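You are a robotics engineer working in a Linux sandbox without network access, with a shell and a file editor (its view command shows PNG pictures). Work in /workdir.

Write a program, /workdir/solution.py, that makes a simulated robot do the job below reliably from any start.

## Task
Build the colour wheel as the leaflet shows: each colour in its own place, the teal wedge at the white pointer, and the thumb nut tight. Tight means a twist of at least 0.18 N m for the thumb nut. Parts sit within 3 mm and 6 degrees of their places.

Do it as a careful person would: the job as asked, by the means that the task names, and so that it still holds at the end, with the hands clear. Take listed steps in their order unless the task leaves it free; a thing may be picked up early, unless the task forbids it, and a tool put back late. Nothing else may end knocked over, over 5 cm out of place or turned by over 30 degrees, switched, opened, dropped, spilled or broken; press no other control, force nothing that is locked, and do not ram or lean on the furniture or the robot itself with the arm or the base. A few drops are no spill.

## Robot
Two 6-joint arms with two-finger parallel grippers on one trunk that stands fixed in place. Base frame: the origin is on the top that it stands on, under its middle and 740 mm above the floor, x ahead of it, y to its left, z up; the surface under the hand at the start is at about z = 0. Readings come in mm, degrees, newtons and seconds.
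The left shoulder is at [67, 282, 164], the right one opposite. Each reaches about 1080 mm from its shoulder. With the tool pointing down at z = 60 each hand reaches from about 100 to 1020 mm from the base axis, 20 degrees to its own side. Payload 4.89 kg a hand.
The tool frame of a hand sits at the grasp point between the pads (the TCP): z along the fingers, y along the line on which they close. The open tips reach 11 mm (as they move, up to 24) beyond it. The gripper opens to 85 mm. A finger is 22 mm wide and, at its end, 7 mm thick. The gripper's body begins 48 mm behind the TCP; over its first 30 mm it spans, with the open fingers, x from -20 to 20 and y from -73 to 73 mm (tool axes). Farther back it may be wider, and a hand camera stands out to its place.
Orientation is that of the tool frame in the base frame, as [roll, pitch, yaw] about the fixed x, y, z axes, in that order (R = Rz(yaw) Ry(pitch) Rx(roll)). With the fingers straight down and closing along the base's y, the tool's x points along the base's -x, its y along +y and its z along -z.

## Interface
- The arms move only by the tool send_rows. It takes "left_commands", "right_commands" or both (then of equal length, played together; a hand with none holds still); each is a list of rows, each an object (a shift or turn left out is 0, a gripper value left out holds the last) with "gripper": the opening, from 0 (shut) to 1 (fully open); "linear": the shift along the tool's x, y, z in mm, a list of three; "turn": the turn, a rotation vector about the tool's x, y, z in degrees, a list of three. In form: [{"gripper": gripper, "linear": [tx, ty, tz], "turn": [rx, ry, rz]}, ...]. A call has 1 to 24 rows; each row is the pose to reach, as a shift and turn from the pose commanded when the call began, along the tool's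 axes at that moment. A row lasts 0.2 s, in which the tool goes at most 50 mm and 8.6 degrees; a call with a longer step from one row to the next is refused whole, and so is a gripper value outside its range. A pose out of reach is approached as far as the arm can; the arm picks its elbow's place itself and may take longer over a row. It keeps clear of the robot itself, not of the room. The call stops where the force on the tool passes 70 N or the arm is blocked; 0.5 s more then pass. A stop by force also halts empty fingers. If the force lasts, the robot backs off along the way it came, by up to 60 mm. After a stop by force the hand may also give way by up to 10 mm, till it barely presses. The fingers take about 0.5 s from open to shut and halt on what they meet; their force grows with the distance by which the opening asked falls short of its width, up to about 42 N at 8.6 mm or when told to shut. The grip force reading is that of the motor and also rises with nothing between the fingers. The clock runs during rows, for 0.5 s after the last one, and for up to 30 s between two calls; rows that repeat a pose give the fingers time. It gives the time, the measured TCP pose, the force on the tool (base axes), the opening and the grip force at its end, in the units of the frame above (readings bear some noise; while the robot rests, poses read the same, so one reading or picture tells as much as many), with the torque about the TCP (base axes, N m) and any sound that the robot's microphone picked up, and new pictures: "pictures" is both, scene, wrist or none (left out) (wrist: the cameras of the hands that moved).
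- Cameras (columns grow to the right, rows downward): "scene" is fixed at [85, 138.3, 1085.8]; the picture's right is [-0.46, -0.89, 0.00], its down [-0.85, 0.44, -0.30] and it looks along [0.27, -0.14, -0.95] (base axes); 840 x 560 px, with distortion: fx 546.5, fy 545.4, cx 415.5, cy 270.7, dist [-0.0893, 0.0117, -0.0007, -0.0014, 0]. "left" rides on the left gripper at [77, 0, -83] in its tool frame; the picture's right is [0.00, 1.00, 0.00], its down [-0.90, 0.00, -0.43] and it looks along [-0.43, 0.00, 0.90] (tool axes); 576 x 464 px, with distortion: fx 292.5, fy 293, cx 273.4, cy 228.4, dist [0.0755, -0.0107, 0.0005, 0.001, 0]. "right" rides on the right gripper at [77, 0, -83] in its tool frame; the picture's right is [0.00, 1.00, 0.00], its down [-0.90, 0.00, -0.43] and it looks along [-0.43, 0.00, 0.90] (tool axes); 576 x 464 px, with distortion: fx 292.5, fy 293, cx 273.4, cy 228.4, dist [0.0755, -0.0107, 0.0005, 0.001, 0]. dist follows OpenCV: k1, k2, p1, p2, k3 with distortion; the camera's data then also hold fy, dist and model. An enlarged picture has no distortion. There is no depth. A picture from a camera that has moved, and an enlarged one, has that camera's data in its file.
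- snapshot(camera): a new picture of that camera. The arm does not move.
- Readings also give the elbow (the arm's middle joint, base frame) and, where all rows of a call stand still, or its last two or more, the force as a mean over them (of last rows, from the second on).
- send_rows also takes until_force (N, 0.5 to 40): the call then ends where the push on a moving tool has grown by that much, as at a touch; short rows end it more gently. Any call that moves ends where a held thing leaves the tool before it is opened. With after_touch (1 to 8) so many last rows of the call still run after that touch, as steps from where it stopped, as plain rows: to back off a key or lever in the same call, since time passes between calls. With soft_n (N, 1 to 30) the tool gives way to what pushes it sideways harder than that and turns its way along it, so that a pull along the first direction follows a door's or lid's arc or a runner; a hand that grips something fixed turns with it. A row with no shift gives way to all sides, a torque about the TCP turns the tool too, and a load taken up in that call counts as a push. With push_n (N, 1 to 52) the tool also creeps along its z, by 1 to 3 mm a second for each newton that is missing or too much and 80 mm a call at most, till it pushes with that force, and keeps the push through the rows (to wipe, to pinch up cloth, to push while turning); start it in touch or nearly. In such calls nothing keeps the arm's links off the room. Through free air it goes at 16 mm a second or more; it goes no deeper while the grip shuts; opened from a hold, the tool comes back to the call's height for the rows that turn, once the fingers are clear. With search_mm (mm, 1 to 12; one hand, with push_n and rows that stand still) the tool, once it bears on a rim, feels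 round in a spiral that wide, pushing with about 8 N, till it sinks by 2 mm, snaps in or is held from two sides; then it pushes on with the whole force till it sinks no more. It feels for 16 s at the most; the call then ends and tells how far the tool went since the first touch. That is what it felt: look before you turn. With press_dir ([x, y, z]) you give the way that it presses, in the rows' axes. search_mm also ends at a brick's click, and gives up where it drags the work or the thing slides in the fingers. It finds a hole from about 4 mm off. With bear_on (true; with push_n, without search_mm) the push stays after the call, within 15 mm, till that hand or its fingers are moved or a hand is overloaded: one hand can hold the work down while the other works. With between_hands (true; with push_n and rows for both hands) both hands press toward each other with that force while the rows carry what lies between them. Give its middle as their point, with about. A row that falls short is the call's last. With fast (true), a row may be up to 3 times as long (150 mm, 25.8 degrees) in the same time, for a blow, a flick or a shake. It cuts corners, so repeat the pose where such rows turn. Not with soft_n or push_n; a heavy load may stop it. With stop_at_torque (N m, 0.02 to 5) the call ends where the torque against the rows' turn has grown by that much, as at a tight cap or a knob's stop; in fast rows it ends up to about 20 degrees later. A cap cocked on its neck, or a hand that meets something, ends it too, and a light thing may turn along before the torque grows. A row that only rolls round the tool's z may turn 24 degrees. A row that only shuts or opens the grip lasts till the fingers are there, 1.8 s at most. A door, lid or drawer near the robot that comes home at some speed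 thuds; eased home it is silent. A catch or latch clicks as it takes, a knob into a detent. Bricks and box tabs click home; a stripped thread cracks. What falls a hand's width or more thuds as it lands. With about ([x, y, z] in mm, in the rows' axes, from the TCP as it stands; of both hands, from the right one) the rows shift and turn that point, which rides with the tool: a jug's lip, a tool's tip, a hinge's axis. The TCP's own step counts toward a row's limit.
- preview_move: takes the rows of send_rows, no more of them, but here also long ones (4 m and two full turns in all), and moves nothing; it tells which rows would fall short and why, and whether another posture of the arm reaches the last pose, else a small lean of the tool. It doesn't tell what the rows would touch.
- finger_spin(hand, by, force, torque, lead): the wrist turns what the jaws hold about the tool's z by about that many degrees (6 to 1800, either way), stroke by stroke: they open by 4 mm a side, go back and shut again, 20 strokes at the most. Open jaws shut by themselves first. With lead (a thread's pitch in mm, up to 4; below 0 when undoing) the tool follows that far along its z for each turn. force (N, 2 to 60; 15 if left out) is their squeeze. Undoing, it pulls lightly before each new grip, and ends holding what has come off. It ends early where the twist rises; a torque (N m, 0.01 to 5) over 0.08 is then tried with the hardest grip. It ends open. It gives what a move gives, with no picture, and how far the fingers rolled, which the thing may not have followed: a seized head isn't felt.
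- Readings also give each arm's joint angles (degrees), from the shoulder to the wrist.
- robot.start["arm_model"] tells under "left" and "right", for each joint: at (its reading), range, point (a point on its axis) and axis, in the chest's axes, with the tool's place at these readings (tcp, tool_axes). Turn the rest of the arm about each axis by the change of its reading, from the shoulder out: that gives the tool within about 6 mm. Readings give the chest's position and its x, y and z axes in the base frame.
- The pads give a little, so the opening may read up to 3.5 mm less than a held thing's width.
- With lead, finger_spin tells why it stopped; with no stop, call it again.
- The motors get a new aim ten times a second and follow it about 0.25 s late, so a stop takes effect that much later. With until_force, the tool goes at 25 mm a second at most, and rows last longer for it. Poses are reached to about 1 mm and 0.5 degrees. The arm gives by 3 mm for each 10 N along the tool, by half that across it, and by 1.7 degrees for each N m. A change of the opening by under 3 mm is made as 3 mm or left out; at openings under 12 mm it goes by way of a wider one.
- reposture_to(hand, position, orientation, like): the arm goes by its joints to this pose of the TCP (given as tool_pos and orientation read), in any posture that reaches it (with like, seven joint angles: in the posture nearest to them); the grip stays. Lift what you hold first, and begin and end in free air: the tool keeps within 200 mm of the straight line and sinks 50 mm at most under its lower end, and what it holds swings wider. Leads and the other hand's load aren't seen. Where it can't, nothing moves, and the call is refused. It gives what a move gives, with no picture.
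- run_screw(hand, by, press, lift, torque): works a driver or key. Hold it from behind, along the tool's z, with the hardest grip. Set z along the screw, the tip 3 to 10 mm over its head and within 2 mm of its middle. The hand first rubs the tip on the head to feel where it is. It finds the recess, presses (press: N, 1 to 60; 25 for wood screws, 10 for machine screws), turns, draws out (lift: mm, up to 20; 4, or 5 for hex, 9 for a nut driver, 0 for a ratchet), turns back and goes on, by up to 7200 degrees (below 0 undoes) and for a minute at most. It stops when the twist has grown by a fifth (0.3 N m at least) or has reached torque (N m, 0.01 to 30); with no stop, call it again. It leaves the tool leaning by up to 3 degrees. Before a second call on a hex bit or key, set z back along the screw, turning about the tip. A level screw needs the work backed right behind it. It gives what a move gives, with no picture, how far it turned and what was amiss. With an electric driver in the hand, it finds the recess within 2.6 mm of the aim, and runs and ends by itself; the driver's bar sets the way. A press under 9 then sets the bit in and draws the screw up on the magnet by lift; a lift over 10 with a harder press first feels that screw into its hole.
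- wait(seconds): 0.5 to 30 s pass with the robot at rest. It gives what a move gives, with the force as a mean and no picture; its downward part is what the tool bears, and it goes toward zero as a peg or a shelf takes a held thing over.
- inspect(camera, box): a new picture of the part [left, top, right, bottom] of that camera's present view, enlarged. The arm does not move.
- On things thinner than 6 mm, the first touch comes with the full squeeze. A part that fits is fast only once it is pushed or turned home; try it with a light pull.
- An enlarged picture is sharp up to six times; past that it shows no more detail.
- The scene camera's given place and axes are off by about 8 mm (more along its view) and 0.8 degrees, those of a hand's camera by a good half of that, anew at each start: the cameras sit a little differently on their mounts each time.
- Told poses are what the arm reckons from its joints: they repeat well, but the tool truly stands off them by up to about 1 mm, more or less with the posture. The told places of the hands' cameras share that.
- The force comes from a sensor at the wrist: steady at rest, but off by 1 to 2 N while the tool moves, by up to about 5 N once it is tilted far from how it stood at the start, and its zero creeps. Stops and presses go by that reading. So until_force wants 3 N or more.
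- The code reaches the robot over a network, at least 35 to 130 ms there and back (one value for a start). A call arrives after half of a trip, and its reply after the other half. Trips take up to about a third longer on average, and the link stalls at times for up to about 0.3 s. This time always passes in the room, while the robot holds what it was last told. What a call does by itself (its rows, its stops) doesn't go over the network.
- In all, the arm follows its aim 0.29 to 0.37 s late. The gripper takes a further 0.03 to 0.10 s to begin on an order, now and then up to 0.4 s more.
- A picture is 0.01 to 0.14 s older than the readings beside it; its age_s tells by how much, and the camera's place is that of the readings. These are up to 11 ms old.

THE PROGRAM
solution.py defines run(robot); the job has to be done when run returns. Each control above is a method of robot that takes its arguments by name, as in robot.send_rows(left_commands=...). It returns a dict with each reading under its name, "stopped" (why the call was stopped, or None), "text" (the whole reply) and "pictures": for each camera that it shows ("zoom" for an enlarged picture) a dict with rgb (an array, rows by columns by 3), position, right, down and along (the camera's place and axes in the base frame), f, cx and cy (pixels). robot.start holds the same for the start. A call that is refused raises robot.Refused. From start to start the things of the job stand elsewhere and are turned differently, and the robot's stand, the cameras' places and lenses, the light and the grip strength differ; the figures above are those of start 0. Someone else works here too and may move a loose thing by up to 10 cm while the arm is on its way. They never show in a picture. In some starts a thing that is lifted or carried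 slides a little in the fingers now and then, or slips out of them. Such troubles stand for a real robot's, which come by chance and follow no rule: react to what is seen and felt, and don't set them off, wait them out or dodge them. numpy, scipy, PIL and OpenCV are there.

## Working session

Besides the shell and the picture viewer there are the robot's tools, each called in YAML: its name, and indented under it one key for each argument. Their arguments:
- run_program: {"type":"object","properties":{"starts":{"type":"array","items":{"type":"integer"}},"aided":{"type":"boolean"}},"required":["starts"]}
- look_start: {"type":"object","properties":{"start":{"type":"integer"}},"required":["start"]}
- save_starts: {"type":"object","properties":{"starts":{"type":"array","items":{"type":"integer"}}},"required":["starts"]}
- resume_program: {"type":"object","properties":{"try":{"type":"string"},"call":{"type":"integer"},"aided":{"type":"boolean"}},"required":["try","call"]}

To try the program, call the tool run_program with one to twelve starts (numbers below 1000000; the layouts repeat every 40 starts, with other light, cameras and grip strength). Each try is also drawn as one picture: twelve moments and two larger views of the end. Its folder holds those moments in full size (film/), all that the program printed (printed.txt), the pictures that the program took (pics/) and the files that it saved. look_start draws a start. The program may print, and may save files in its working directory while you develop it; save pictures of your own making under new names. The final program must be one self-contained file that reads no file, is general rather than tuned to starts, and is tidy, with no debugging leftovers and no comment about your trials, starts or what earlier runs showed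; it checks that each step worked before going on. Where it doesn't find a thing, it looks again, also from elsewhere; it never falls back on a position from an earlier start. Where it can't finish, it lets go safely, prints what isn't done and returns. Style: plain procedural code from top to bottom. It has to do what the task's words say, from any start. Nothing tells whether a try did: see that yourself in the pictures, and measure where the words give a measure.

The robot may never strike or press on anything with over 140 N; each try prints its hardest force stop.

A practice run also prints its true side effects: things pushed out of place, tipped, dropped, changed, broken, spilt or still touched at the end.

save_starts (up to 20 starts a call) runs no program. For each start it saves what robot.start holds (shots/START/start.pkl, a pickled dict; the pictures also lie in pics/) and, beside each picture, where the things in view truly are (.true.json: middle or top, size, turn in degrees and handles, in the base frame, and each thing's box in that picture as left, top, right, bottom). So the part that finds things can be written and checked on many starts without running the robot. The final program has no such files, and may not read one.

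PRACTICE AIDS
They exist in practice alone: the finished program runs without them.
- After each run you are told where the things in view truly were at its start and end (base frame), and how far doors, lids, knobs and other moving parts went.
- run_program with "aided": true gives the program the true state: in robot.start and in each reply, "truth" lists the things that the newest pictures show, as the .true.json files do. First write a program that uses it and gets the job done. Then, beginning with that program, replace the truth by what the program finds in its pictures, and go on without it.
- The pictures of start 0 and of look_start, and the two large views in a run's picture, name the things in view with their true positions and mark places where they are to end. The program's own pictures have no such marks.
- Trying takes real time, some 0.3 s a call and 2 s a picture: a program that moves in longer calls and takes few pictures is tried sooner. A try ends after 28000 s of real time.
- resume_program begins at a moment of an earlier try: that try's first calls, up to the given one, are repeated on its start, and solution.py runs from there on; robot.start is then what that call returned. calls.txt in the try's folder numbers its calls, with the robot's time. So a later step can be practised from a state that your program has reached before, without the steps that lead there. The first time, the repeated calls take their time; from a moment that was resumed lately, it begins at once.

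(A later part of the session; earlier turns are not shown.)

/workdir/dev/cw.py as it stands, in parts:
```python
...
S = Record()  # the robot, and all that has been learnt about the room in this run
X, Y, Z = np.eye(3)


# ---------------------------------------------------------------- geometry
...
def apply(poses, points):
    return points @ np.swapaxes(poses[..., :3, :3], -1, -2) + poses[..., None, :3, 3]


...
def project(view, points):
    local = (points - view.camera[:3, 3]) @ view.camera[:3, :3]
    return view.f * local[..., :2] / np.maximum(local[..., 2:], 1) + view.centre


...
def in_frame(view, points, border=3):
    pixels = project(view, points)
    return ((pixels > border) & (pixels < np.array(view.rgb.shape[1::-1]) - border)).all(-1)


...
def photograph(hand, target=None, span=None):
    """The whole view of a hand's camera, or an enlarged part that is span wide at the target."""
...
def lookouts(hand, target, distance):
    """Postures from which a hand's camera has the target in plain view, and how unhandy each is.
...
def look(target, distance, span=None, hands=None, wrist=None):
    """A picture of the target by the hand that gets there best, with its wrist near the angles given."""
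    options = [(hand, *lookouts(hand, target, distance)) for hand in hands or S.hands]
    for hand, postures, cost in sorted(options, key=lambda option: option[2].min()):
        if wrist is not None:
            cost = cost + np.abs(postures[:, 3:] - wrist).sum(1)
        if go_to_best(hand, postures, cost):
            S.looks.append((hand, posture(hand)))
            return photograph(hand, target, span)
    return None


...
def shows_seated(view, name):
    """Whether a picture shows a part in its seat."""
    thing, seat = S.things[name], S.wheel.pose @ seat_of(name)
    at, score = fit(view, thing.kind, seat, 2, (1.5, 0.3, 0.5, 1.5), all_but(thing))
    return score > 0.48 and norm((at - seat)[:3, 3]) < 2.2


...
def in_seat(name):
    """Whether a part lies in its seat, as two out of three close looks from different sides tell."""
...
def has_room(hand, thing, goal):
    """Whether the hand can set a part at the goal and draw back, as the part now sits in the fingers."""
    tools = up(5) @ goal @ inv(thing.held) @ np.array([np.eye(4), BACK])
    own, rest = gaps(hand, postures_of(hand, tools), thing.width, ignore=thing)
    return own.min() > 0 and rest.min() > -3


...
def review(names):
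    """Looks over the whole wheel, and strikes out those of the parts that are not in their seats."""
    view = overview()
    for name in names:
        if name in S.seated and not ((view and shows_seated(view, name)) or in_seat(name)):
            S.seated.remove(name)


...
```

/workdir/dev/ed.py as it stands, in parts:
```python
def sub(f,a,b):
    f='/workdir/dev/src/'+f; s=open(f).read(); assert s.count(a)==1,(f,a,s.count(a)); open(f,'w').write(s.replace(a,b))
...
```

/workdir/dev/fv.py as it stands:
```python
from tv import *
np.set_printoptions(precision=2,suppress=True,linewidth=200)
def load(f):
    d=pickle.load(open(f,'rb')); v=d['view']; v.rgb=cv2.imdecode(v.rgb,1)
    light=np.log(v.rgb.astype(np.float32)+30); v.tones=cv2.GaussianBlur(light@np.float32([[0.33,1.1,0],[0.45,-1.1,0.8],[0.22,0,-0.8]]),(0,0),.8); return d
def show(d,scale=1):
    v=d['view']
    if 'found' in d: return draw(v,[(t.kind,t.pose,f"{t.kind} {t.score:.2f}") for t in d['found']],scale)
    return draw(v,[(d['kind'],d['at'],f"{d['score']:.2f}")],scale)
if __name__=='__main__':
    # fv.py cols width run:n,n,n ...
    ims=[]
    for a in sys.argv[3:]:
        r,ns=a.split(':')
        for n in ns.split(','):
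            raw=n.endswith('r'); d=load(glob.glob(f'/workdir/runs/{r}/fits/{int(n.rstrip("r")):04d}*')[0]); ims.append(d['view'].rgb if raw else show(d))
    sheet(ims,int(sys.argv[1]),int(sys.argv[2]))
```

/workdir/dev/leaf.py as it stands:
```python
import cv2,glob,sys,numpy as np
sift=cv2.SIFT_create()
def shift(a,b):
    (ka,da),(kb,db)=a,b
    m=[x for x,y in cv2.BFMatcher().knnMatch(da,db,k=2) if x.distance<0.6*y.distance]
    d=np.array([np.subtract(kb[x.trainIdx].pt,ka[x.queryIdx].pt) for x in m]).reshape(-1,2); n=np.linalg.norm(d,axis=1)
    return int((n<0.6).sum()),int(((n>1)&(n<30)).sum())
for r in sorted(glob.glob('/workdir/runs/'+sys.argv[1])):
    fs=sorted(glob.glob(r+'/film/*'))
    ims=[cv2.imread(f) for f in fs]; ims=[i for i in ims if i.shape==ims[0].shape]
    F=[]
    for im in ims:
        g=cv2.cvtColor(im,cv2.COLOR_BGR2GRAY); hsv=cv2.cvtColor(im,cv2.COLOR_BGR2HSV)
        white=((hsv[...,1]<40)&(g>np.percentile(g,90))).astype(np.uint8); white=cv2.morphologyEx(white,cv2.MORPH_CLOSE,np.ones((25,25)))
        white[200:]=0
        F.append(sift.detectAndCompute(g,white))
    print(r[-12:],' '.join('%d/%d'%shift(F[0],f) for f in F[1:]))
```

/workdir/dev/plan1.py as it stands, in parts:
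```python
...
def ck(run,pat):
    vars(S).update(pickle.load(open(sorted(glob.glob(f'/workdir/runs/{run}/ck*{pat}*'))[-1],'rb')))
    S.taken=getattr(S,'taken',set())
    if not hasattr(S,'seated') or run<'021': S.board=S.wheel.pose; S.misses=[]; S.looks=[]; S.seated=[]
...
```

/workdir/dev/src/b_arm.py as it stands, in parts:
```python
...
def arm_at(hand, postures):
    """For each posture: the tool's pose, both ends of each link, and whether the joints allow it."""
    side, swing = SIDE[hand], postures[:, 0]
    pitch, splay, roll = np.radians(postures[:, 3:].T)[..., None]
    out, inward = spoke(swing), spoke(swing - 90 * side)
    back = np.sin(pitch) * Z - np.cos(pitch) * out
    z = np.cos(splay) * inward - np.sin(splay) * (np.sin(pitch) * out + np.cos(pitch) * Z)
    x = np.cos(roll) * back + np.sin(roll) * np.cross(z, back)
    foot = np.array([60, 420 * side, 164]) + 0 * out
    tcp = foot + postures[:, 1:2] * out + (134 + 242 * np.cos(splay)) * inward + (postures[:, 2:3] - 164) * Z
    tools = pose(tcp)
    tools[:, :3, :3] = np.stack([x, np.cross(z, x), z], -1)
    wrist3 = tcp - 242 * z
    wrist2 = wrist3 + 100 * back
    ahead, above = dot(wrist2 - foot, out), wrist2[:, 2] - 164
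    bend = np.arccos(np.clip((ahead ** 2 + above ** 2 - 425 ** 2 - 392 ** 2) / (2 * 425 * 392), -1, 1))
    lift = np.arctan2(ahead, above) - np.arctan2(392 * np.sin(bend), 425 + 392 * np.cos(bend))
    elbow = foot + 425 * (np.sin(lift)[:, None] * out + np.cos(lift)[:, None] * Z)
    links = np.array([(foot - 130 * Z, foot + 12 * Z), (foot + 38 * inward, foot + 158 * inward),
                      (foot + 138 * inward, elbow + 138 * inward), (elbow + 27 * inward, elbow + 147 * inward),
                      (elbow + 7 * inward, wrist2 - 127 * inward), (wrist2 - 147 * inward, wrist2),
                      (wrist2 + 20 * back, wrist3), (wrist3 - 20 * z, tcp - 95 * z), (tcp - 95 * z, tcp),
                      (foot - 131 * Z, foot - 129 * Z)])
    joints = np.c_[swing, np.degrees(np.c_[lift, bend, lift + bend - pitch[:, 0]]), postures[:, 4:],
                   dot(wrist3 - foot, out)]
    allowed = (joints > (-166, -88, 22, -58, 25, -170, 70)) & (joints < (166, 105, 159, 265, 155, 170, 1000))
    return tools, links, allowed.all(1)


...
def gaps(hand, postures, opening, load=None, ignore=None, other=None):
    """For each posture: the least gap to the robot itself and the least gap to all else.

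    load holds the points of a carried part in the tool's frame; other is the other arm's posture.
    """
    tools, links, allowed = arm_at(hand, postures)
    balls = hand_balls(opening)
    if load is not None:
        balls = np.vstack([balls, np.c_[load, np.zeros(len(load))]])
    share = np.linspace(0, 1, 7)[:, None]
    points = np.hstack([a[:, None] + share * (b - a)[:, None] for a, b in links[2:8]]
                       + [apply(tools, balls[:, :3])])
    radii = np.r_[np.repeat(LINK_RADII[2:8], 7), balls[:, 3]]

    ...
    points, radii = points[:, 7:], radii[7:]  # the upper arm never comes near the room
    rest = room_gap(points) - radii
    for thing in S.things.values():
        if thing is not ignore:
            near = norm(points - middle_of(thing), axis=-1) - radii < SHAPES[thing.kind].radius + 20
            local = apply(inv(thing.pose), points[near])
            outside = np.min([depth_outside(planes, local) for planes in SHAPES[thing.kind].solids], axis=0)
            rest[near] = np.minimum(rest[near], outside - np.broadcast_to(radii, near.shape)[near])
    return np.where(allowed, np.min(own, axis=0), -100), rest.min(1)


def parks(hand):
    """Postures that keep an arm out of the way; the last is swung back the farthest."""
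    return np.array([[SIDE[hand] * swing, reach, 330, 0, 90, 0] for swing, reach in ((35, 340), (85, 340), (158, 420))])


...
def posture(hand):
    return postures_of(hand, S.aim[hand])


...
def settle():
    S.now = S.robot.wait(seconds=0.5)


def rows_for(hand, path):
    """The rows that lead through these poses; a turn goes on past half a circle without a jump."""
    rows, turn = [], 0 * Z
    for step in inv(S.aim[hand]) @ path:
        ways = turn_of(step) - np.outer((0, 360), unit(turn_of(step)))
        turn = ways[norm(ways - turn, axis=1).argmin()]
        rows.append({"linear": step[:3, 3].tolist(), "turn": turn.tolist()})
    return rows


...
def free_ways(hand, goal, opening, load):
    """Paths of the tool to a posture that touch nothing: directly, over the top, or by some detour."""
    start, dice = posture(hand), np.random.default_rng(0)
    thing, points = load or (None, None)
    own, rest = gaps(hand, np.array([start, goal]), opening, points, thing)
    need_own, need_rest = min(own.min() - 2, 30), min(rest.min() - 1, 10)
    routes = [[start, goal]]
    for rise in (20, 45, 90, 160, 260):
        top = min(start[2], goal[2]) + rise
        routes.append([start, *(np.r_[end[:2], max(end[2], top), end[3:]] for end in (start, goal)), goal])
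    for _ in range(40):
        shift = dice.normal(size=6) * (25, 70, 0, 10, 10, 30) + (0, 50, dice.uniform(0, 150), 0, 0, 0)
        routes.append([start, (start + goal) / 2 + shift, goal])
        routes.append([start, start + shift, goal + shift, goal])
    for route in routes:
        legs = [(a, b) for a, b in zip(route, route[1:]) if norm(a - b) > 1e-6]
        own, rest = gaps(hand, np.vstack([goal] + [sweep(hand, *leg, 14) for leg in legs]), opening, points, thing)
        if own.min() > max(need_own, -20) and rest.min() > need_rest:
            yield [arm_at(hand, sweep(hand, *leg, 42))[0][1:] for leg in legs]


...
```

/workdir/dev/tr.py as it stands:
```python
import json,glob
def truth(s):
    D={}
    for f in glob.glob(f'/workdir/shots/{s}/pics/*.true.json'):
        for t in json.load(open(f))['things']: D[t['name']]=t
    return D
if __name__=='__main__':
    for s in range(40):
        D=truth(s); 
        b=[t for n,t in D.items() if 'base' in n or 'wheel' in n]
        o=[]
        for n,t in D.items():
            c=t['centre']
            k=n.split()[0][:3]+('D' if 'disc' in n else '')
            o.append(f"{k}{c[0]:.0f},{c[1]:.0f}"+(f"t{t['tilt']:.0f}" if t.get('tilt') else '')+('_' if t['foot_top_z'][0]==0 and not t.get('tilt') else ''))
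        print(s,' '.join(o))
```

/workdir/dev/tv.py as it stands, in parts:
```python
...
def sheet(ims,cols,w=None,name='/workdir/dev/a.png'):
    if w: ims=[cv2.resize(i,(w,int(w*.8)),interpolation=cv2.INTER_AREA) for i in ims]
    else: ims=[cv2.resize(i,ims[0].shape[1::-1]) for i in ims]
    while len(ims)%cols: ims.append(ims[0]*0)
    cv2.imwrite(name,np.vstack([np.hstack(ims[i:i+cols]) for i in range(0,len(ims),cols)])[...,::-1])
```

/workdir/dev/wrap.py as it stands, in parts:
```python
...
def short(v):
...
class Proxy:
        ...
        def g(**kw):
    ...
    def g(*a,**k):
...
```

View /workdir/dev/a.png

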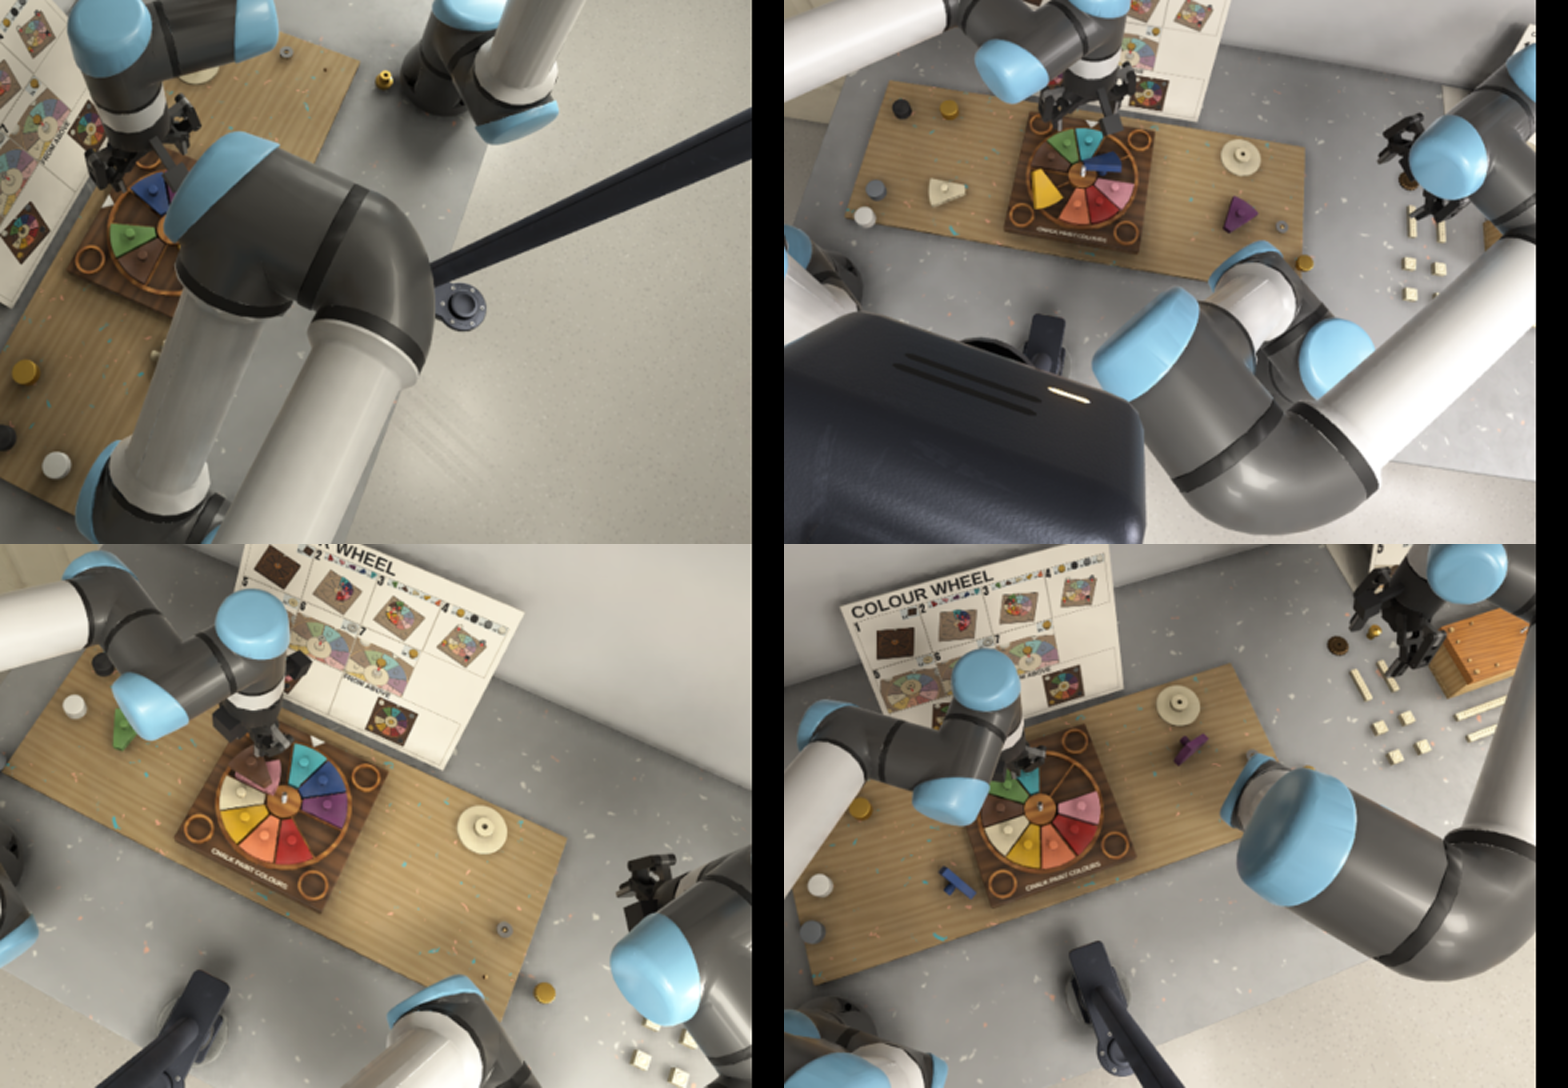

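```bash
cd /workdir/runs; for s in 171 163 165 166; do tail -1 025_start$s/log.txt; grep -o "= [a-z_]* .*cpu[0-9.]*" 025_start$s/log.txt | sed -E 's/= ([a-z_]*) .*cpu/\1 /' | awk '{s[$1]+=$2; n[$1]++} END{for(k in s) printf "%s:%d/%d ",k,s[k],n[k]; print ""}'; done; sed -n '/DROPPED sage/,$p' 025_start166/log.txt | grep -v "saved\|fit " | sed -E 's/ +/ /g' | cut -c1-170 | sed -n 1,50p
```

```text
2555 3225.2 END cpu 736
calibrate:2/2 survey:19/1 plan_grasp:11/11 install:709/16 in_seat:3/3 spot:628/336 detect:172/148 locate_wheel:1/1 
3853 4734.6 END cpu 919
calibrate:2/2 survey:19/1 plan_grasp:41/39 install:893/18 spot:743/420 in_seat:2/2 detect:191/164 
3265 9622.0 END cpu 12322
travel:11191/5469 calibrate:2/2 carry:8/1 survey:21/1 review:274/3 put_down:8/1 plan_grasp:5/5 make_way:7177/2715 install:12021/30 in_seat:230/8 spot:11891/1061 detect:120/102 locate_wheel:1/1 put_in:4/4 
2404 8310.2 END cpu 11625
travel:10569/4985 calibrate:2/2 survey:20/1 review:313/3 make_way:7101/2616 install:11286/30 in_seat:270/10 spot:11226/992 detect:171/149 
 848 1048.9 DROPPED sage wedge [358. 28. 122.] local [ 52. 38. 123.]
 849 1050.3 = travel False 
 849 1050.3 = carry None 
 849 1050.3 = put_in False 
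 849 1050.3 holds False 0.0 15
 849 1050.3 holds False 0.0 15
 849 1050.3 in_seat sage wedge
 857 1055.6 = shows_seated False 
 857 1055.6 = check_seat False 
 865 1062.7 = shows_seated False 
 865 1062.7 = check_seat False 
 865 1062.7 = in_seat False cpu1.3
 865 1062.7 spot sage wedge [356.5 26. 59.5] 210 170 0.15
 869 1067.4 = detect [] 
 869 1067.4 = detect [wedge[362.9 45.2 62.4]t11 s0.82 c[ -3. -38. 12.], wedge[367.8 -11.2 51.3]t0 s0.75 c[ 6. -72. -23.], wedge[323.8 48.6 52. ]t0 s0.50 c[-27. 7. -7.]] 
 869 1067.4 = detect [] 
 869 1067.4 = spot True cpu2.5
 869 1067.4 = plan_grasp plan(left cost 12 rest None w15 lean 0 U[-35. 469. 87. 11. 91. 154.]) 
 869 1067.4 take sage wedge plan(left cost 12 rest None w15 lean 0 U[-35. 469. 87. 11. 91. 154.
 877 1078.8 = take True 
 879 1080.1 put_in left sage wedge
 894 1098.7 home_in 4 [0. 0.4 0.75]
 895 1098.7 ! send_rows stopped in row 7 (left hand): the force on the tool changed by as much as was asked; the commanded pose now lies on the row's line, as far along a
 896 1101.7 = feel False 
 897 1101.7 ! send_rows stopped in row 2 (left hand): it sank and bears again, or is held from two sides; the commanded pose is now the measured one | the left tool went 
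 897 1104.7 = put_in True 
 903 1109.6 = install None cpu7.4
 903 1109.6 review [teal wedge, navy wedge, plum wedge, pink wedge, red wedge, coral wedg
 903 1109.6 = travel False cpu1.2
 903 1109.6 = travel False cpu1.1
 903 1109.6 = travel False cpu1.4
 903 1109.6 = travel False cpu1.6
 903 1109.6 = travel False cpu2.6
 903 1109.6 = make_way False cpu2.6
 903 1109.6 = travel False cpu2.4
 903 1109.6 = make_way False cpu2.4
 903 1109.6 = travel False cpu2.7
 903 1109.6 = make_way False cpu2.7
 903 1109.6 = travel False cpu2.7
 903 1109.6 = make_way False cpu2.7
 903 1109.6 in_seat teal wedge
 903 1109.6 = travel False cpu1.6
 903 1109.6 = travel False cpu1.5
 903 1109.6 = travel False cpu2.0
 903 1109.6 = travel False cpu2.7
 903 1109.6 = travel False cpu1.9
 903 1109.6 = make_way False cpu1.9
 903 1109.6 = travel False cpu2.3
 903 1109.6 = make_way False cpu2.3
 903 1109.6 = travel False cpu2.3
```

```bash
cd /workdir/runs; awk '$1>=877 && $1<=903' 025_start166/log.txt | grep -v "travel False\|make_way" | sed -E 's/ +/ /g' | cut -c1-420 | head -24; grep -n "travel False" 025_start165/log.txt | awk '{print $2}' | uniq -c | sort -rn | head -3;  ls 025_start166/fits | tail -2
```

```text
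 877 1078.8 = take True 
 879 1080.1 put_in left sage wedge
 883 1082.5 fit 277 see_held wedge s0.74 d [ 0.93 0.67 -2.79] r [-0. -1. 2.1]
 885 1083.6 fit 278 see_wheel wheel s0.79 d [ 0.58 -0.12 0. ] r [-0. 0.1 0. ]
 888 1086.7 fit 279 see_held wedge s0.79 d [ 0.12 -0.02 -0.29] r [-0.2 -0.9 -0.1]
 890 1087.8 fit 280 see_wheel wheel s0.85 d [-0.21 0.14 -0.07] r [ 0. 0. -0.]
 894 1098.7 home_in 4 [0. 0.4 0.75]
 895 1098.7 ! send_rows stopped in row 7 (left hand): the force on the tool changed by as much as was asked; the commanded pose now lies on the row's line, as far along as the tool got | F [-0.2, 0.0, 1.6] T [0.12, -0.05, 0.04] P [358.3, 27.8, 85.2] w 14.5
 896 1101.7 = feel False 
 897 1101.7 ! send_rows stopped in row 2 (left hand): it sank and bears again, or is held from two sides; the commanded pose is now the measured one | the left tool went since the first touch: [-1.2, 0.8, -7.0] F [-0.5, -0.3, 2.7] T [0.05, -0.09, 0.01] P [357.2, 28.6, 78.0] w 14.5
 897 1104.7 = put_in True 
 901 1108.4 fit 281 see_wheel wheel s0.80 d [ 0.02 -0.18 0.12] r [-0. 0.1 0. ]
 903 1109.6 fit 282 shows_seated wedge s0.67 d [-0.84 -0.33 0.01] r [0.2 0.1 0.2]
 903 1109.6 = install None cpu7.4
 903 1109.6 review [teal wedge, navy wedge, plum wedge, pink wedge, red wedge, coral wedg
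 903 1109.6 in_seat teal wedge
 903 1109.6 = in_seat False cpu35.1
 903 1109.6 in_seat pink wedge
 903 1109.6 = in_seat False cpu34.8
 903 1109.6 in_seat red wedge
 903 1109.6 = in_seat False cpu32.5
 903 1109.6 in_seat coral wedge
 903 1109.6 = in_seat False cpu32.5
 903 1109.6 in_seat mustard wedge
    158 2838.9
    140 2685.8
    128 9453.6
0832_spot.pkl
0833_spot.pkl
```

```bash
cd /workdir/dev; export OMP_NUM_THREADS=1 OPENBLAS_NUM_THREADS=1; ls ../runs/025_start166/ck* | tail -22 | head -4; cat > t7.py <<'EOF'
from plan1 import *
for run,pat in (('025_start166','0903'),('025_start165','install')):
    ck(run,pat)
    for hand in S.hands:
        U=posture(hand); print(run,hand,U.round(),'J ok',arm_at(hand,U[None])[2],[ (o,[g.round(1) for g in gaps(hand,U[None],o)]) for o in (25,85)])
        for n,t in list(S.things.items()):
            keep=S.things; S.things={n:t}; g=gaps(hand,U[None],85)[1][0]; S.things=keep
            if g<20: print('   ',n,g.round(1),wrap.short(t))
    print([(p.round(),gaps('right',p[None],85)) for p in parks('right')])
EOF
python3 t7.py
```

```text
../runs/025_start166/ck_0843_put_in_sage_wedge.pkl
../runs/025_start166/ck_0879_put_in_sage_wedge.pkl
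../runs/025_start166/ck_0903_install_teal_wedge.pkl
../runs/025_start166/ck_0974_install_navy_wedge.pkl
025_start166 left [-36. 473. 148.   2.  89. 171.] J ok [False] [(25, [array([-100.]), array([40.8])]), (85, [array([-100.]), array([53.9])])]
025_start166 right [-35. 340. 330.  -0.  90.   0.] J ok [ True] [(25, [array([132.2]), array([113.])]), (85, [array([132.2]), array([105.7])])]
[(array([-35., 340., 330.,   0.,  90.,   0.]), (array([132.15]), array([105.69]))), (array([-85., 340., 330.,   0.,  90.,   0.]), (array([132.15]), array([59.55]))), (array([-158.,  420.,  330.,    0.,   90.,    0.]), (array([132.15]), array([59.54])))]
025_start165 left [-28. 432. 184.   1.  90. 171.] J ok [False] [(25, [array([-100.]), array([75.4])]), (85, [array([-100.]), array([88.6])])]
025_start165 right [ -33.  217.  289.    0.   90. -123.] J ok [ True] [(25, [array([67.7]), array([100.7])]), (85, [array([67.7]), array([100.7])])]
[(array([-35., 340., 330.,   0.,  90.,   0.]), (array([132.15]), array([60.01]))), (array([-85., 340., 330.,   0.,  90.,   0.]), (array([132.15]), array([59.65]))), (array([-158.,  420.,  330.,    0.,   90.,    0.]), (array([132.15]), array([59.56])))]
```

```bash
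cd /workdir/dev; export OMP_NUM_THREADS=1 OPENBLAS_NUM_THREADS=1; python3 - <<'EOF'
from ed import *
sub('b_arm.py','''    """For each posture: the tool's pose, both ends of each link, and whether the joints allow it."""''','''    """For each posture: the tool's pose, both ends of each link, and how far the joints are from their limits."""''')
sub('b_arm.py','''    allowed = (joints > (-166, -88, 22, -58, 25, -170, 70)) & (joints < (166, 105, 159, 265, 155, 170, 1000))
    return tools, links, allowed.all(1)''','''    play = np.minimum(joints - (-166, -88, 22, -58, 25, -170, 70), (166, 105, 159, 265, 155, 170, 1000) - joints)
    return tools, links, play.min(1)''')
sub('b_arm.py','''    """For each posture: the least gap to the robot itself and the least gap to all else.

    load holds the points of a carried part in the tool's frame; other is the other arm's posture.
    """
    tools, links, allowed = arm_at(hand, postures)''','''    """For each posture: the least gap to the robot itself or to a joint's limit, and the least gap to all else.

    load holds the points of a carried part in the tool's frame; other is the other arm's posture.
    """
    tools, links, play = arm_at(hand, postures)''')
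sub('b_arm.py','''    return np.where(allowed, np.min(own, axis=0), -100), rest.min(1)''','''    return np.min(own + [15 * play], axis=0), rest.min(1)''')
sub('b_arm.py','''        if own.min() > max(need_own, -20) and rest.min() > need_rest:''','''        if own.min() > need_own and rest.min() > need_rest:''')
sub('b_arm.py','''def rows_for(hand, path):''','''def out_of_time():
    return S.now["t"] > TIME_LIMIT


def rows_for(hand, path):''')
sub('a_kit.py','''X, Y, Z = np.eye(3)
''','''X, Y, Z = np.eye(3)
TIME_LIMIT = 4000  # seconds after which nothing more is begun
''')
sub('e_search.py','''    options = [(hand, *lookouts(hand, target, distance)) for hand in hands or S.hands]
''','''    if out_of_time():
        return None
    options = [(hand, *lookouts(hand, target, distance)) for hand in hands or S.hands]
''')
sub('e_search.py','''            return photograph(hand, target, span)
    return None''','''            return photograph(hand, target, span)
    settle()
    return None''')
sub('g_job.py','''        if name in S.seated and not ((view and shows_seated(view, name)) or in_seat(name)):''','''        if name in S.seated and not ((view and shows_seated(view, name)) or in_seat(name) or out_of_time()):''')
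sub('f_handling.py','''    return own.min() > 0 and rest.min() > -3''','''    return own.min() > -5 and rest.min() > -3''')
EOF
python3 build.py; python3 t6.py | cut -c1-200; cat > t8.py <<'EOF'
from plan1 import *
ck('025_start166','0903')
post,cost=lookouts('left',apply(S.wheel.pose,44*Z)[0],290); k=cost.argmin(); t=time.time()
print(next(iter(free_ways('left',post[k],85,None)))[0].shape,time.time()-t)
EOF
python3 t8.py; cp cw.py ../solution.py
```

```text
024_start131
   thumb nut nut[ 151.2 -368.6   13.5]t180 s0.7 -> plan(right cost 679 rest 90 w18 lean 130 U[  5. 106.  37.  47. 110. -18.]) 0.7
   thumb nut nut[ 383.7 -209.6   26.7]t90 s0.75 -> plan(right cost 179 rest 0 w30 lean 50 U[  8. 376.  39.  40.  85.   6.]) 0.7
   thumb nut nut[ 433.7 -209.7   25.4]t0 s0.75  -> plan(right cost 13 rest None w30 lean 0 U[ 11. 407.  50.  -0.  90.  11.]) 0.8
024_start133
   thumb nut nut[ 88.6 -47.4  13.4]t180 s0.69 c -> plan(left cost 315 rest 90 w18 lean 130 U[-52. 396.  37.  42.  60. -30.]) 1.4
   thumb nut nut[384.5 689.7  26.7]t90 s0.69 c[ -> plan(left cost 178 rest 0 w30 lean 38 U[ 70. 391.  36.  50.  74. -13.]) 0.7
   thumb nut nut[334.5 689.7  25.4]t0 s0.69 c[- -> plan(left cost 11 rest None w30 lean 0 U[ 65. 361.  50.  -0.  90. -25.]) 0.5
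024_start122
   thumb nut nut[ 147.5 -341.1   13.4]t180 s0.8 -> plan(right cost 338 rest 90 w18 lean 130 U[ 16. 117.  37.  47. 109. -17.]) 0.8
   thumb nut nut[ 384.6 -209.    26.7]t90 s0.80 -> plan(right cost 179 rest 0 w30 lean 50 U[  8. 377.  39.  40.  85.   7.]) 0.6
   thumb nut nut[ 434.6 -209.1   25.4]t0 s0.80  -> plan(right cost 13 rest None w30 lean 0 U[ 11. 408.  50.  -0.  90.  11.]) 0.6
024_start135
   thumb nut nut[ 242.3 -503.8   13.4]t180 s0.7 -> plan(left cost 407 rest 90 w18 lean 142 U[-64. 903.  39. -30.  66.  35.]) 0.4
   thumb nut nut[436.9 339.4  26.7]t90 s0.79 c[ -> plan(left cost 181 rest 0 w30 lean 38 U[ 50. 192.  36.  23.  42. 120.]) 0.7
   thumb nut nut[386.9 339.5  25.4]t0 s0.79 c[- -> plan(left cost 21 rest None w30 lean 0 U[ 10. 309.  50.  -0.  90.  -5.]) 0.5
024_start127
   grey disc disc[180.4 430.   18. ]t90 s0.78 c -> plan(right cost 382 rest 90 w36 lean 110 U[  66.  823.   34.   -3.   65. -121.]) 0.3
   grey disc disc[ 384.4 -209.3   30. ]t90 s0.7 -> plan(right cost 74 rest None w36 lean 50 U[ 18. 396.  41.  39.  97.  -9.]) 0.5
024_start140
   white disc disc[182.2 406.4  18. ]t90 s0.80 c -> plan(left cost 314 rest 90 w36 lean 130 U[ 23. 126.  29.  37. 105.  19.]) 0.5
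   white disc disc[436.  239.7  30. ]t90 s0.80 c -> plan(left cost 59 rest None w36 lean 38 U[-34. 402.  39. -30. 135. 129.]) 0.5
024_start129
   teal wedge wedge[ 160.9 -337.9   15.5]t0 s0.7 -> plan(right cost 78 rest None w15 lean 38 U[ 16. 131.  42.  34. 109. -26.]) 0.8
(3, 4, 4) 0.008779048919677734
```

run_program:
  starts: [211,209]

```text
start 211: the program ran to its end; ended at 1367 s after 1008 calls; force stops 0; side effects: none; picture: runs/026_start211/film.png
truly, at the start (base frame, mm): teal wedge middle [173.0, -249.0, 22.0], turned -90.0 degrees; navy wedge middle [258.0, 229.0, 28.0], turned -65.0 degrees; plum wedge middle [358.0, -244.0, 28.0], turned -110.0 degrees; pink wedge middle [362.0, 230.0, 28.0], turned 90.0 degrees; red wedge middle [247.0, -144.0, 28.0], turned 169.0 degrees; coral wedge middle [458.0, 230.0, 28.0], turned -90.0 degrees; mustard wedge middle [358.0, -151.0, 28.0], turned -65.0 degrees; cream wedge middle [234.0, 339.0, 28.0], turned 144.0 degrees; brown wedge middle [462.0, -150.0, 28.0], turned 90.0 degrees; sage wedge middle [358.0, 325.0, 28.0], turned -80.0 degrees; white sample disc middle [355.0, 420.0, 23.0], turned -90.0 degrees; grey sample disc middle [233.0, 452.0, 23.0], turned 129.0 degrees; black sample disc middle [445.0, 420.0, 23.0], turned -90.0 degrees; gold sample disc middle [460.0, 325.0, 23.0], turned -90.0 degrees; hub plate middle [465.0, -260.0, 21.0], turned -90.0 degrees; steel washer middle [330.0, -345.0, 22.0], turned -90.0 degrees
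truly, at the end (base frame, mm): teal wedge middle [416.0, 38.0, 51.0], turned -90.0 degrees; navy wedge middle [404.0, 0.0, 51.0], turned -126.0 degrees; plum wedge middle [373.0, -22.0, 51.0], turned -162.0 degrees; pink wedge middle [334.0, -21.0, 51.0], turned 162.0 degrees; red wedge middle [301.0, 1.0, 51.0], turned 126.0 degrees; coral wedge middle [289.0, 38.0, 51.0], turned 90.0 degrees; mustard wedge middle [302.0, 76.0, 51.0], turned 54.0 degrees; cream wedge middle [334.0, 99.0, 51.0], turned 18.0 degrees; brown wedge middle [373.0, 99.0, 51.0], turned -18.0 degrees; sage wedge middle [405.0, 76.0, 51.0], turned -54.0 degrees; white sample disc middle [449.0, 134.0, 47.0], turned -136.0 degrees; grey sample disc middle [449.0, -57.0, 47.0], turned 146.0 degrees; black sample disc middle [257.0, -58.0, 47.0], turned -155.0 degrees; gold sample disc middle [257.0, 135.0, 47.0], turned -128.0 degrees; hub plate middle [352.0, 39.0, 59.0], turned -46.0 degrees; thumb nut middle [353.0, 38.0, 85.0], turned 85.0 degrees
The wheel is built and the thumb nut is tight.

start 209: the program ran to its end; ended at 1242 s after 880 calls; force stops 0; side effects: none; picture: runs/026_start209/film.png
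truly, at the start (base frame, mm): teal wedge middle [161.0, -338.0, 16.0], turned -72.0 degrees; navy wedge middle [155.0, 127.0, 16.0], turned -166.0 degrees; plum wedge middle [358.0, -294.0, 28.0], turned -110.0 degrees; pink wedge middle [362.0, 180.0, 28.0], turned 90.0 degrees; red wedge middle [257.0, -212.0, 28.0], turned 163.0 degrees; coral wedge middle [458.0, 180.0, 28.0], turned -90.0 degrees; mustard wedge middle [358.0, -201.0, 28.0], turned -65.0 degrees; cream wedge middle [181.0, 319.0, 16.0], turned 13.0 degrees; brown wedge middle [462.0, -200.0, 28.0], turned 90.0 degrees; sage wedge middle [358.0, 275.0, 28.0], turned -80.0 degrees; white sample disc middle [195.0, 391.0, 19.0], turned 99.0 degrees; grey sample disc middle [270.0, 342.0, 23.0], turned -33.0 degrees; black sample disc middle [315.0, 431.0, 18.0], turned -8.0 degrees; gold sample disc middle [460.0, 275.0, 23.0], turned -90.0 degrees; hub plate middle [465.0, -310.0, 21.0], turned -90.0 degrees; steel washer middle [330.0, -395.0, 22.0], turned -90.0 degrees
truly, at the end (base frame, mm): teal wedge middle [417.0, -10.0, 51.0], turned -90.0 degrees; navy wedge middle [405.0, -47.0, 51.0], turned -126.0 degrees; plum wedge middle [373.0, -70.0, 51.0], turned -162.0 degrees; pink wedge middle [334.0, -70.0, 51.0], turned 162.0 degrees; red wedge middle [301.0, -47.0, 51.0], turned 126.0 degrees; coral wedge middle [289.0, -8.0, 51.0], turned 90.0 degrees; sage wedge middle [404.0, 27.0, 51.0], turned -54.0 degrees; grey sample disc middle [449.0, -105.0, 47.0], turned -93.0 degrees; black sample disc middle [257.0, -105.0, 47.0], turned -133.0 degrees; gold sample disc middle [257.0, 87.0, 47.0], turned -125.0 degrees; hub plate middle [354.0, -9.0, 59.0], turned -50.0 degrees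; thumb nut middle [353.0, -9.0, 85.0], turned -41.0 degrees; colour wheel base middle [353.0, -9.0, 48.0], turned -90.0 degrees; colour work board middle [360.0, -10.0, 12.0], turned -90.0 degrees; colour leaflet middle [632.0, -12.0, 133.0], turned -90.0 degrees
The wheel is built and the thumb nut is tight.
```

```bash
cd /workdir/dev; export OMP_NUM_THREADS=1 OPENBLAS_NUM_THREADS=1; python3 leaf.py '026_*'; ls ../runs/026_start209/film; ls ../runs/026_start209/pics | head -40 | tr '\n' ' '; python3 - <<'EOF'
from tr import *
for s in (9,3,0,11): 
    D=truth(s); print(s,[(n,t['centre'],t.get('size'),t.get('foot_top_z')) for n,t in D.items() if 'leaflet' in n])
EOF
```

```text
026_start209 13/0 149/1 129/1 115/0 119/0 141/1 148/0 97/0 116/0 110/0 204/0
026_start211 36/1 60/2 7/0 59/1 77/0 30/1 50/2 21/0 69/1 63/1 52/0
00_0s.png
01_40s.png
02_90s.png
03_133s.png
04_186s.png
05_291s.png
06_407s.png
07_622s.png
08_731s.png
09_856s.png
10_1103s.png
11_1242s.png
000_left.json 000_left.png 000_right.json 000_right.png 000_scene.json 000_scene.png 004_zoom.json 004_zoom.png 009_zoom.json 009_zoom.png 016_zoom.json 016_zoom.png 021_zoom.json 021_zoom.png 025_zoom.json 025_zoom.png 035_zoom.json 035_zoom.png 040_zoom.json 040_zoom.png 045_zoom.json 045_zoom.png 049_zoom.json 049_zoom.png 054_zoom.json 054_zoom.png 059_zoom.json 059_zoom.png 064_zoom.json 064_zoom.png 069_zoom.json 069_zoom.png 074_zoom.json 074_zoom.png 079_zoom.json 079_zoom.png 084_zoom.json 084_zoom.png 089_zoom.json 089_zoom.png 9 []
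3 []
0 []
11 []
```

View /workdir/runs/026_start209/film.png

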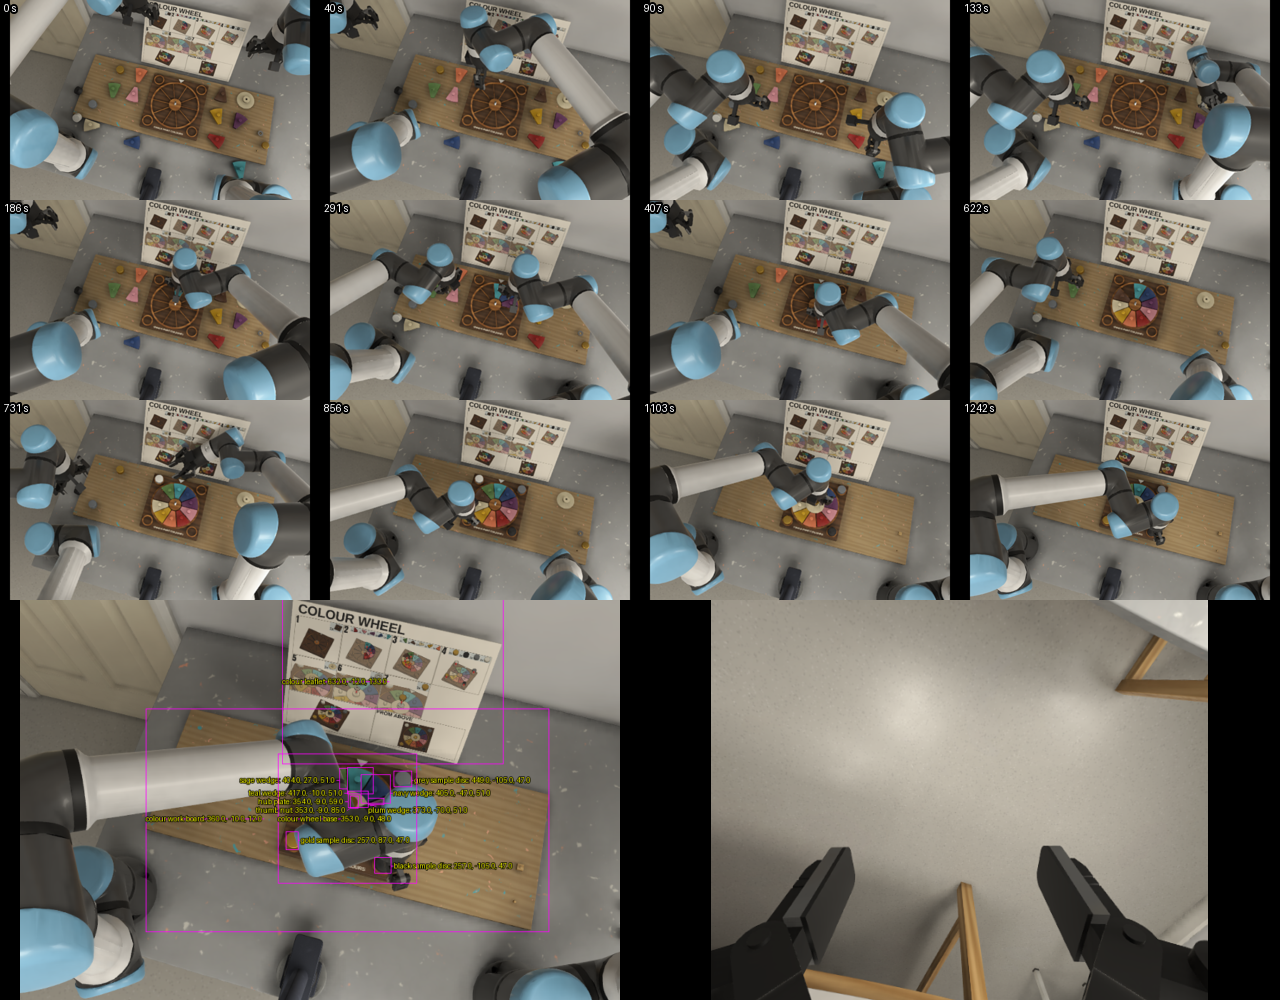

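```bash
cd /workdir/dev; export OMP_NUM_THREADS=1 OPENBLAS_NUM_THREADS=1; ps aux --sort=-%cpu | head -4 | cut -c1-150; cat dd.py; cat tv.py | head -40; cat > tb0.py <<'EOF'
from fv import *
CASES={('171','teal wedge'):((310,-128,26),90),('171','cream wedge'):((287,227,30),964),('163','navy wedge'):((375,-42,53),200),('163','mustard wedge'):((312,60,54),975),('165','pink wedge'):((375,90,58),201),('166','navy wedge'):((232,162,30),125),('166','plum wedge'):((336,-295,30),325)}
if __name__=='__main__':
  out={}
  for (s,name),(c,call) in CASES.items():
    L=[]; seen=set()
    for f in sorted(glob.glob(f'/workdir/runs/025_start{s}/fits/*spot*')):
        d=pickle.load(open(f,'rb'))
        if d['call']<call or d['call'] in seen: continue
        seen.add(d['call']); v=d['view']; v.rgb=np.zeros((464,576,3)); 
        v.rgb=cv2.imdecode(pickle.load(open(f,'rb'))['view'].rgb,1)
        if in_frame(v,np.array([c],float),60)[0]: L.append((f,d['call'],d['name'],round(norm(v.camera[:3,3]-c))))
    out[s,name]=L; print(s,name,len(L),[(x[0][-13:-9],x[1],x[3]) for x in L[:10]])
  pickle.dump(out,open('tb.pkl','wb'))
EOF
python3 tb0.py
```

```text
USER       PID %CPU %MEM    VSZ   RSS TTY      STAT START   TIME COMMAND
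agent     7894 33.3  0.0   7696  3356 ?        S    15:27   0:00 head -4
root      4991  0.6  0.0      0     0 ?        I    06:56   3:33 [kdamond.0]
from fv import *
import wrap, cw
def setup(d):
    vars(S).update(d['S']); S.things={'wheel':S.wheel}; S.taken=set(KIT)
    for n in S.seated: S.things[n]=Record(kind=KIT[n][0],pose=S.wheel.pose@seat_of(n))
def get(r,n): 
    d=load(glob.glob(f'/workdir/runs/{r}/fits/{n:04d}*')[0]); setup(d); return d
if __name__=='__main__':
    dist0=cw.distinct
    def distinct(f):
        for t in f: print('    ',wrap.short(t),f'ev {evidence(t):.1f}')
        return dist0(f)
    cw.distinct=distinct
    for a in sys.argv[1:]:
        r,ns=a.split(':')
        for n in ns.split(','):
            d=get(r,int(n)); print(r,n,d['ground']); print('  ->',wrap.short(cw.detect(d['view'],d['kinds'],d['ground'])))
import pickle,glob,time,sys
import cw
from cw import *
def loadrun(f):
    D=pickle.load(open(f,'rb')); S.mount=D['mount']; S.skew={h:np.eye(4) for h in SIDE}; S.things=[]; S.board_tones={h:np.zeros(3) for h in SIDE}; S.aim={h:arm_at(h,parks(h)[1:2])[0][0] for h in SIDE}; S.wheel=Record(kind='wheel',pose=pose(D['B'])); return D
def V(v): return view_of(v['p'],v['hand'],v['opening'])
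def draw(view,items,scale=1):
    im=cv2.resize(view.rgb,None,fx=scale,fy=scale,interpolation=cv2.INTER_CUBIC)
    for kind,at,txt in items:
        P,a,w=outline(view,open_edges(view,kind,at),at)
        for p,ww in zip((project(view,P)+.5)*scale-.5,w): cv2.circle(im,(int(p[0]*16),int(p[1]*16)),12,(0,255,0) if ww==1 else (255,0,255),-1,cv2.LINE_AA,4)
        c=project(view,at[:3,3])*scale; cv2.putText(im,txt,(int(c[0])-30,int(c[1])+40),0,.5,(255,255,255),3); cv2.putText(im,txt,(int(c[0])-30,int(c[1])+40),0,.5,(0,0,200),1)
    return im
def sheet(ims,cols,w=None,name='/workdir/dev/a.png'):
    if w: ims=[cv2.resize(i,(w,int(w*.8)),interpolation=cv2.INTER_AREA) for i in ims]
    else: ims=[cv2.resize(i,ims[0].shape[1::-1]) for i in ims]
    while len(ims)%cols: ims.append(ims[0]*0)
    cv2.imwrite(name,np.vstack([np.hstack(ims[i:i+cols]) for i in range(0,len(ims),cols)])[...,::-1])
171 teal wedge 69 [('0014', 99, 436), ('0017', 103, 413), ('0023', 111, 354), ('0026', 115, 356), ('0034', 131, 386), ('0036', 135, 375), ('0062', 201, 427), ('0068', 209, 365), ('0071', 213, 391), ('0079', 230, 378)]
171 cream wedge 48 [('0242', 973, 398), ('0245', 977, 429), ('0248', 981, 384), ('0257', 993, 392), ('0259', 997, 346), ('0264', 1005, 375), ('0287', 1071, 390), ('0293', 1079, 362), ('0302', 1091, 389), ('0304', 1095, 354)]
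163 navy wedge 70 [('0035', 202, 224), ('0037', 206, 375), ('0040', 210, 373), ('0043', 214, 321), ('0046', 218, 225), ('0048', 222, 345), ('0054', 232, 385), ('0083', 304, 376), ('0086', 308, 224), ('0088', 312, 375)]
163 mustard wedge 62 [('0245', 996, 206), ('0248', 1000, 362), ('0251', 1004, 368), ('0254', 1010, 334), ('0257', 1014, 344), ('0263', 1024, 386), ('0292', 1098, 374), ('0295', 1102, 374), ('0298', 1106, 325), ('0301', 1110, 363)]
165 pink wedge 13 [('0042', 226, 382), ('0051', 238, 316), ('0054', 242, 380), ('0059', 250, 345), ('0087', 318, 400), ('0090', 322, 382), ('0096', 330, 332), ('0104', 344, 343), ('0170', 558, 319), ('0180', 574, 349)]
166 navy wedge 20 [('0022', 134, 381), ('0025', 138, 409), ('0028', 142, 341), ('0034', 150, 391), ('0039', 158, 344), ('0044', 166, 389), ('0066', 222, 383), ('0069', 226, 387), ('0072', 230, 364), ('0078', 238, 362)]
166 plum wedge 129 [('0114', 334, 374), ('0120', 342, 371), ('0128', 354, 351), ('0135', 366, 390), ('0164', 430, 355), ('0172', 442, 370), ('0283', 907, 363), ('0287', 915, 375), ('0297', 946, 350), ('0301', 954, 372)]
```

```bash
cd /workdir/dev; export OMP_NUM_THREADS=1 OPENBLAS_NUM_THREADS=1; cat > tb1.py <<'EOF'
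from tb0 import *
out=pickle.load(open('tb.pkl','rb')); ims=[]
for k in range(3):
  for key,L in out.items():
    d=load(L[k][0]); v=d['view']; c=np.array(CASES[key][0],float); p=project(v,c); r=v.f*62/norm(v.camera[:3,3]-c)
    ims.append(cv2.resize(cv2.getRectSubPix(v.rgb,(int(2*r),int(2*r)),(float(p[0]),float(p[1]))),(220,220),interpolation=cv2.INTER_CUBIC))
sheet(ims,7)
EOF
python3 tb1.py
```

```text
(no output)
```

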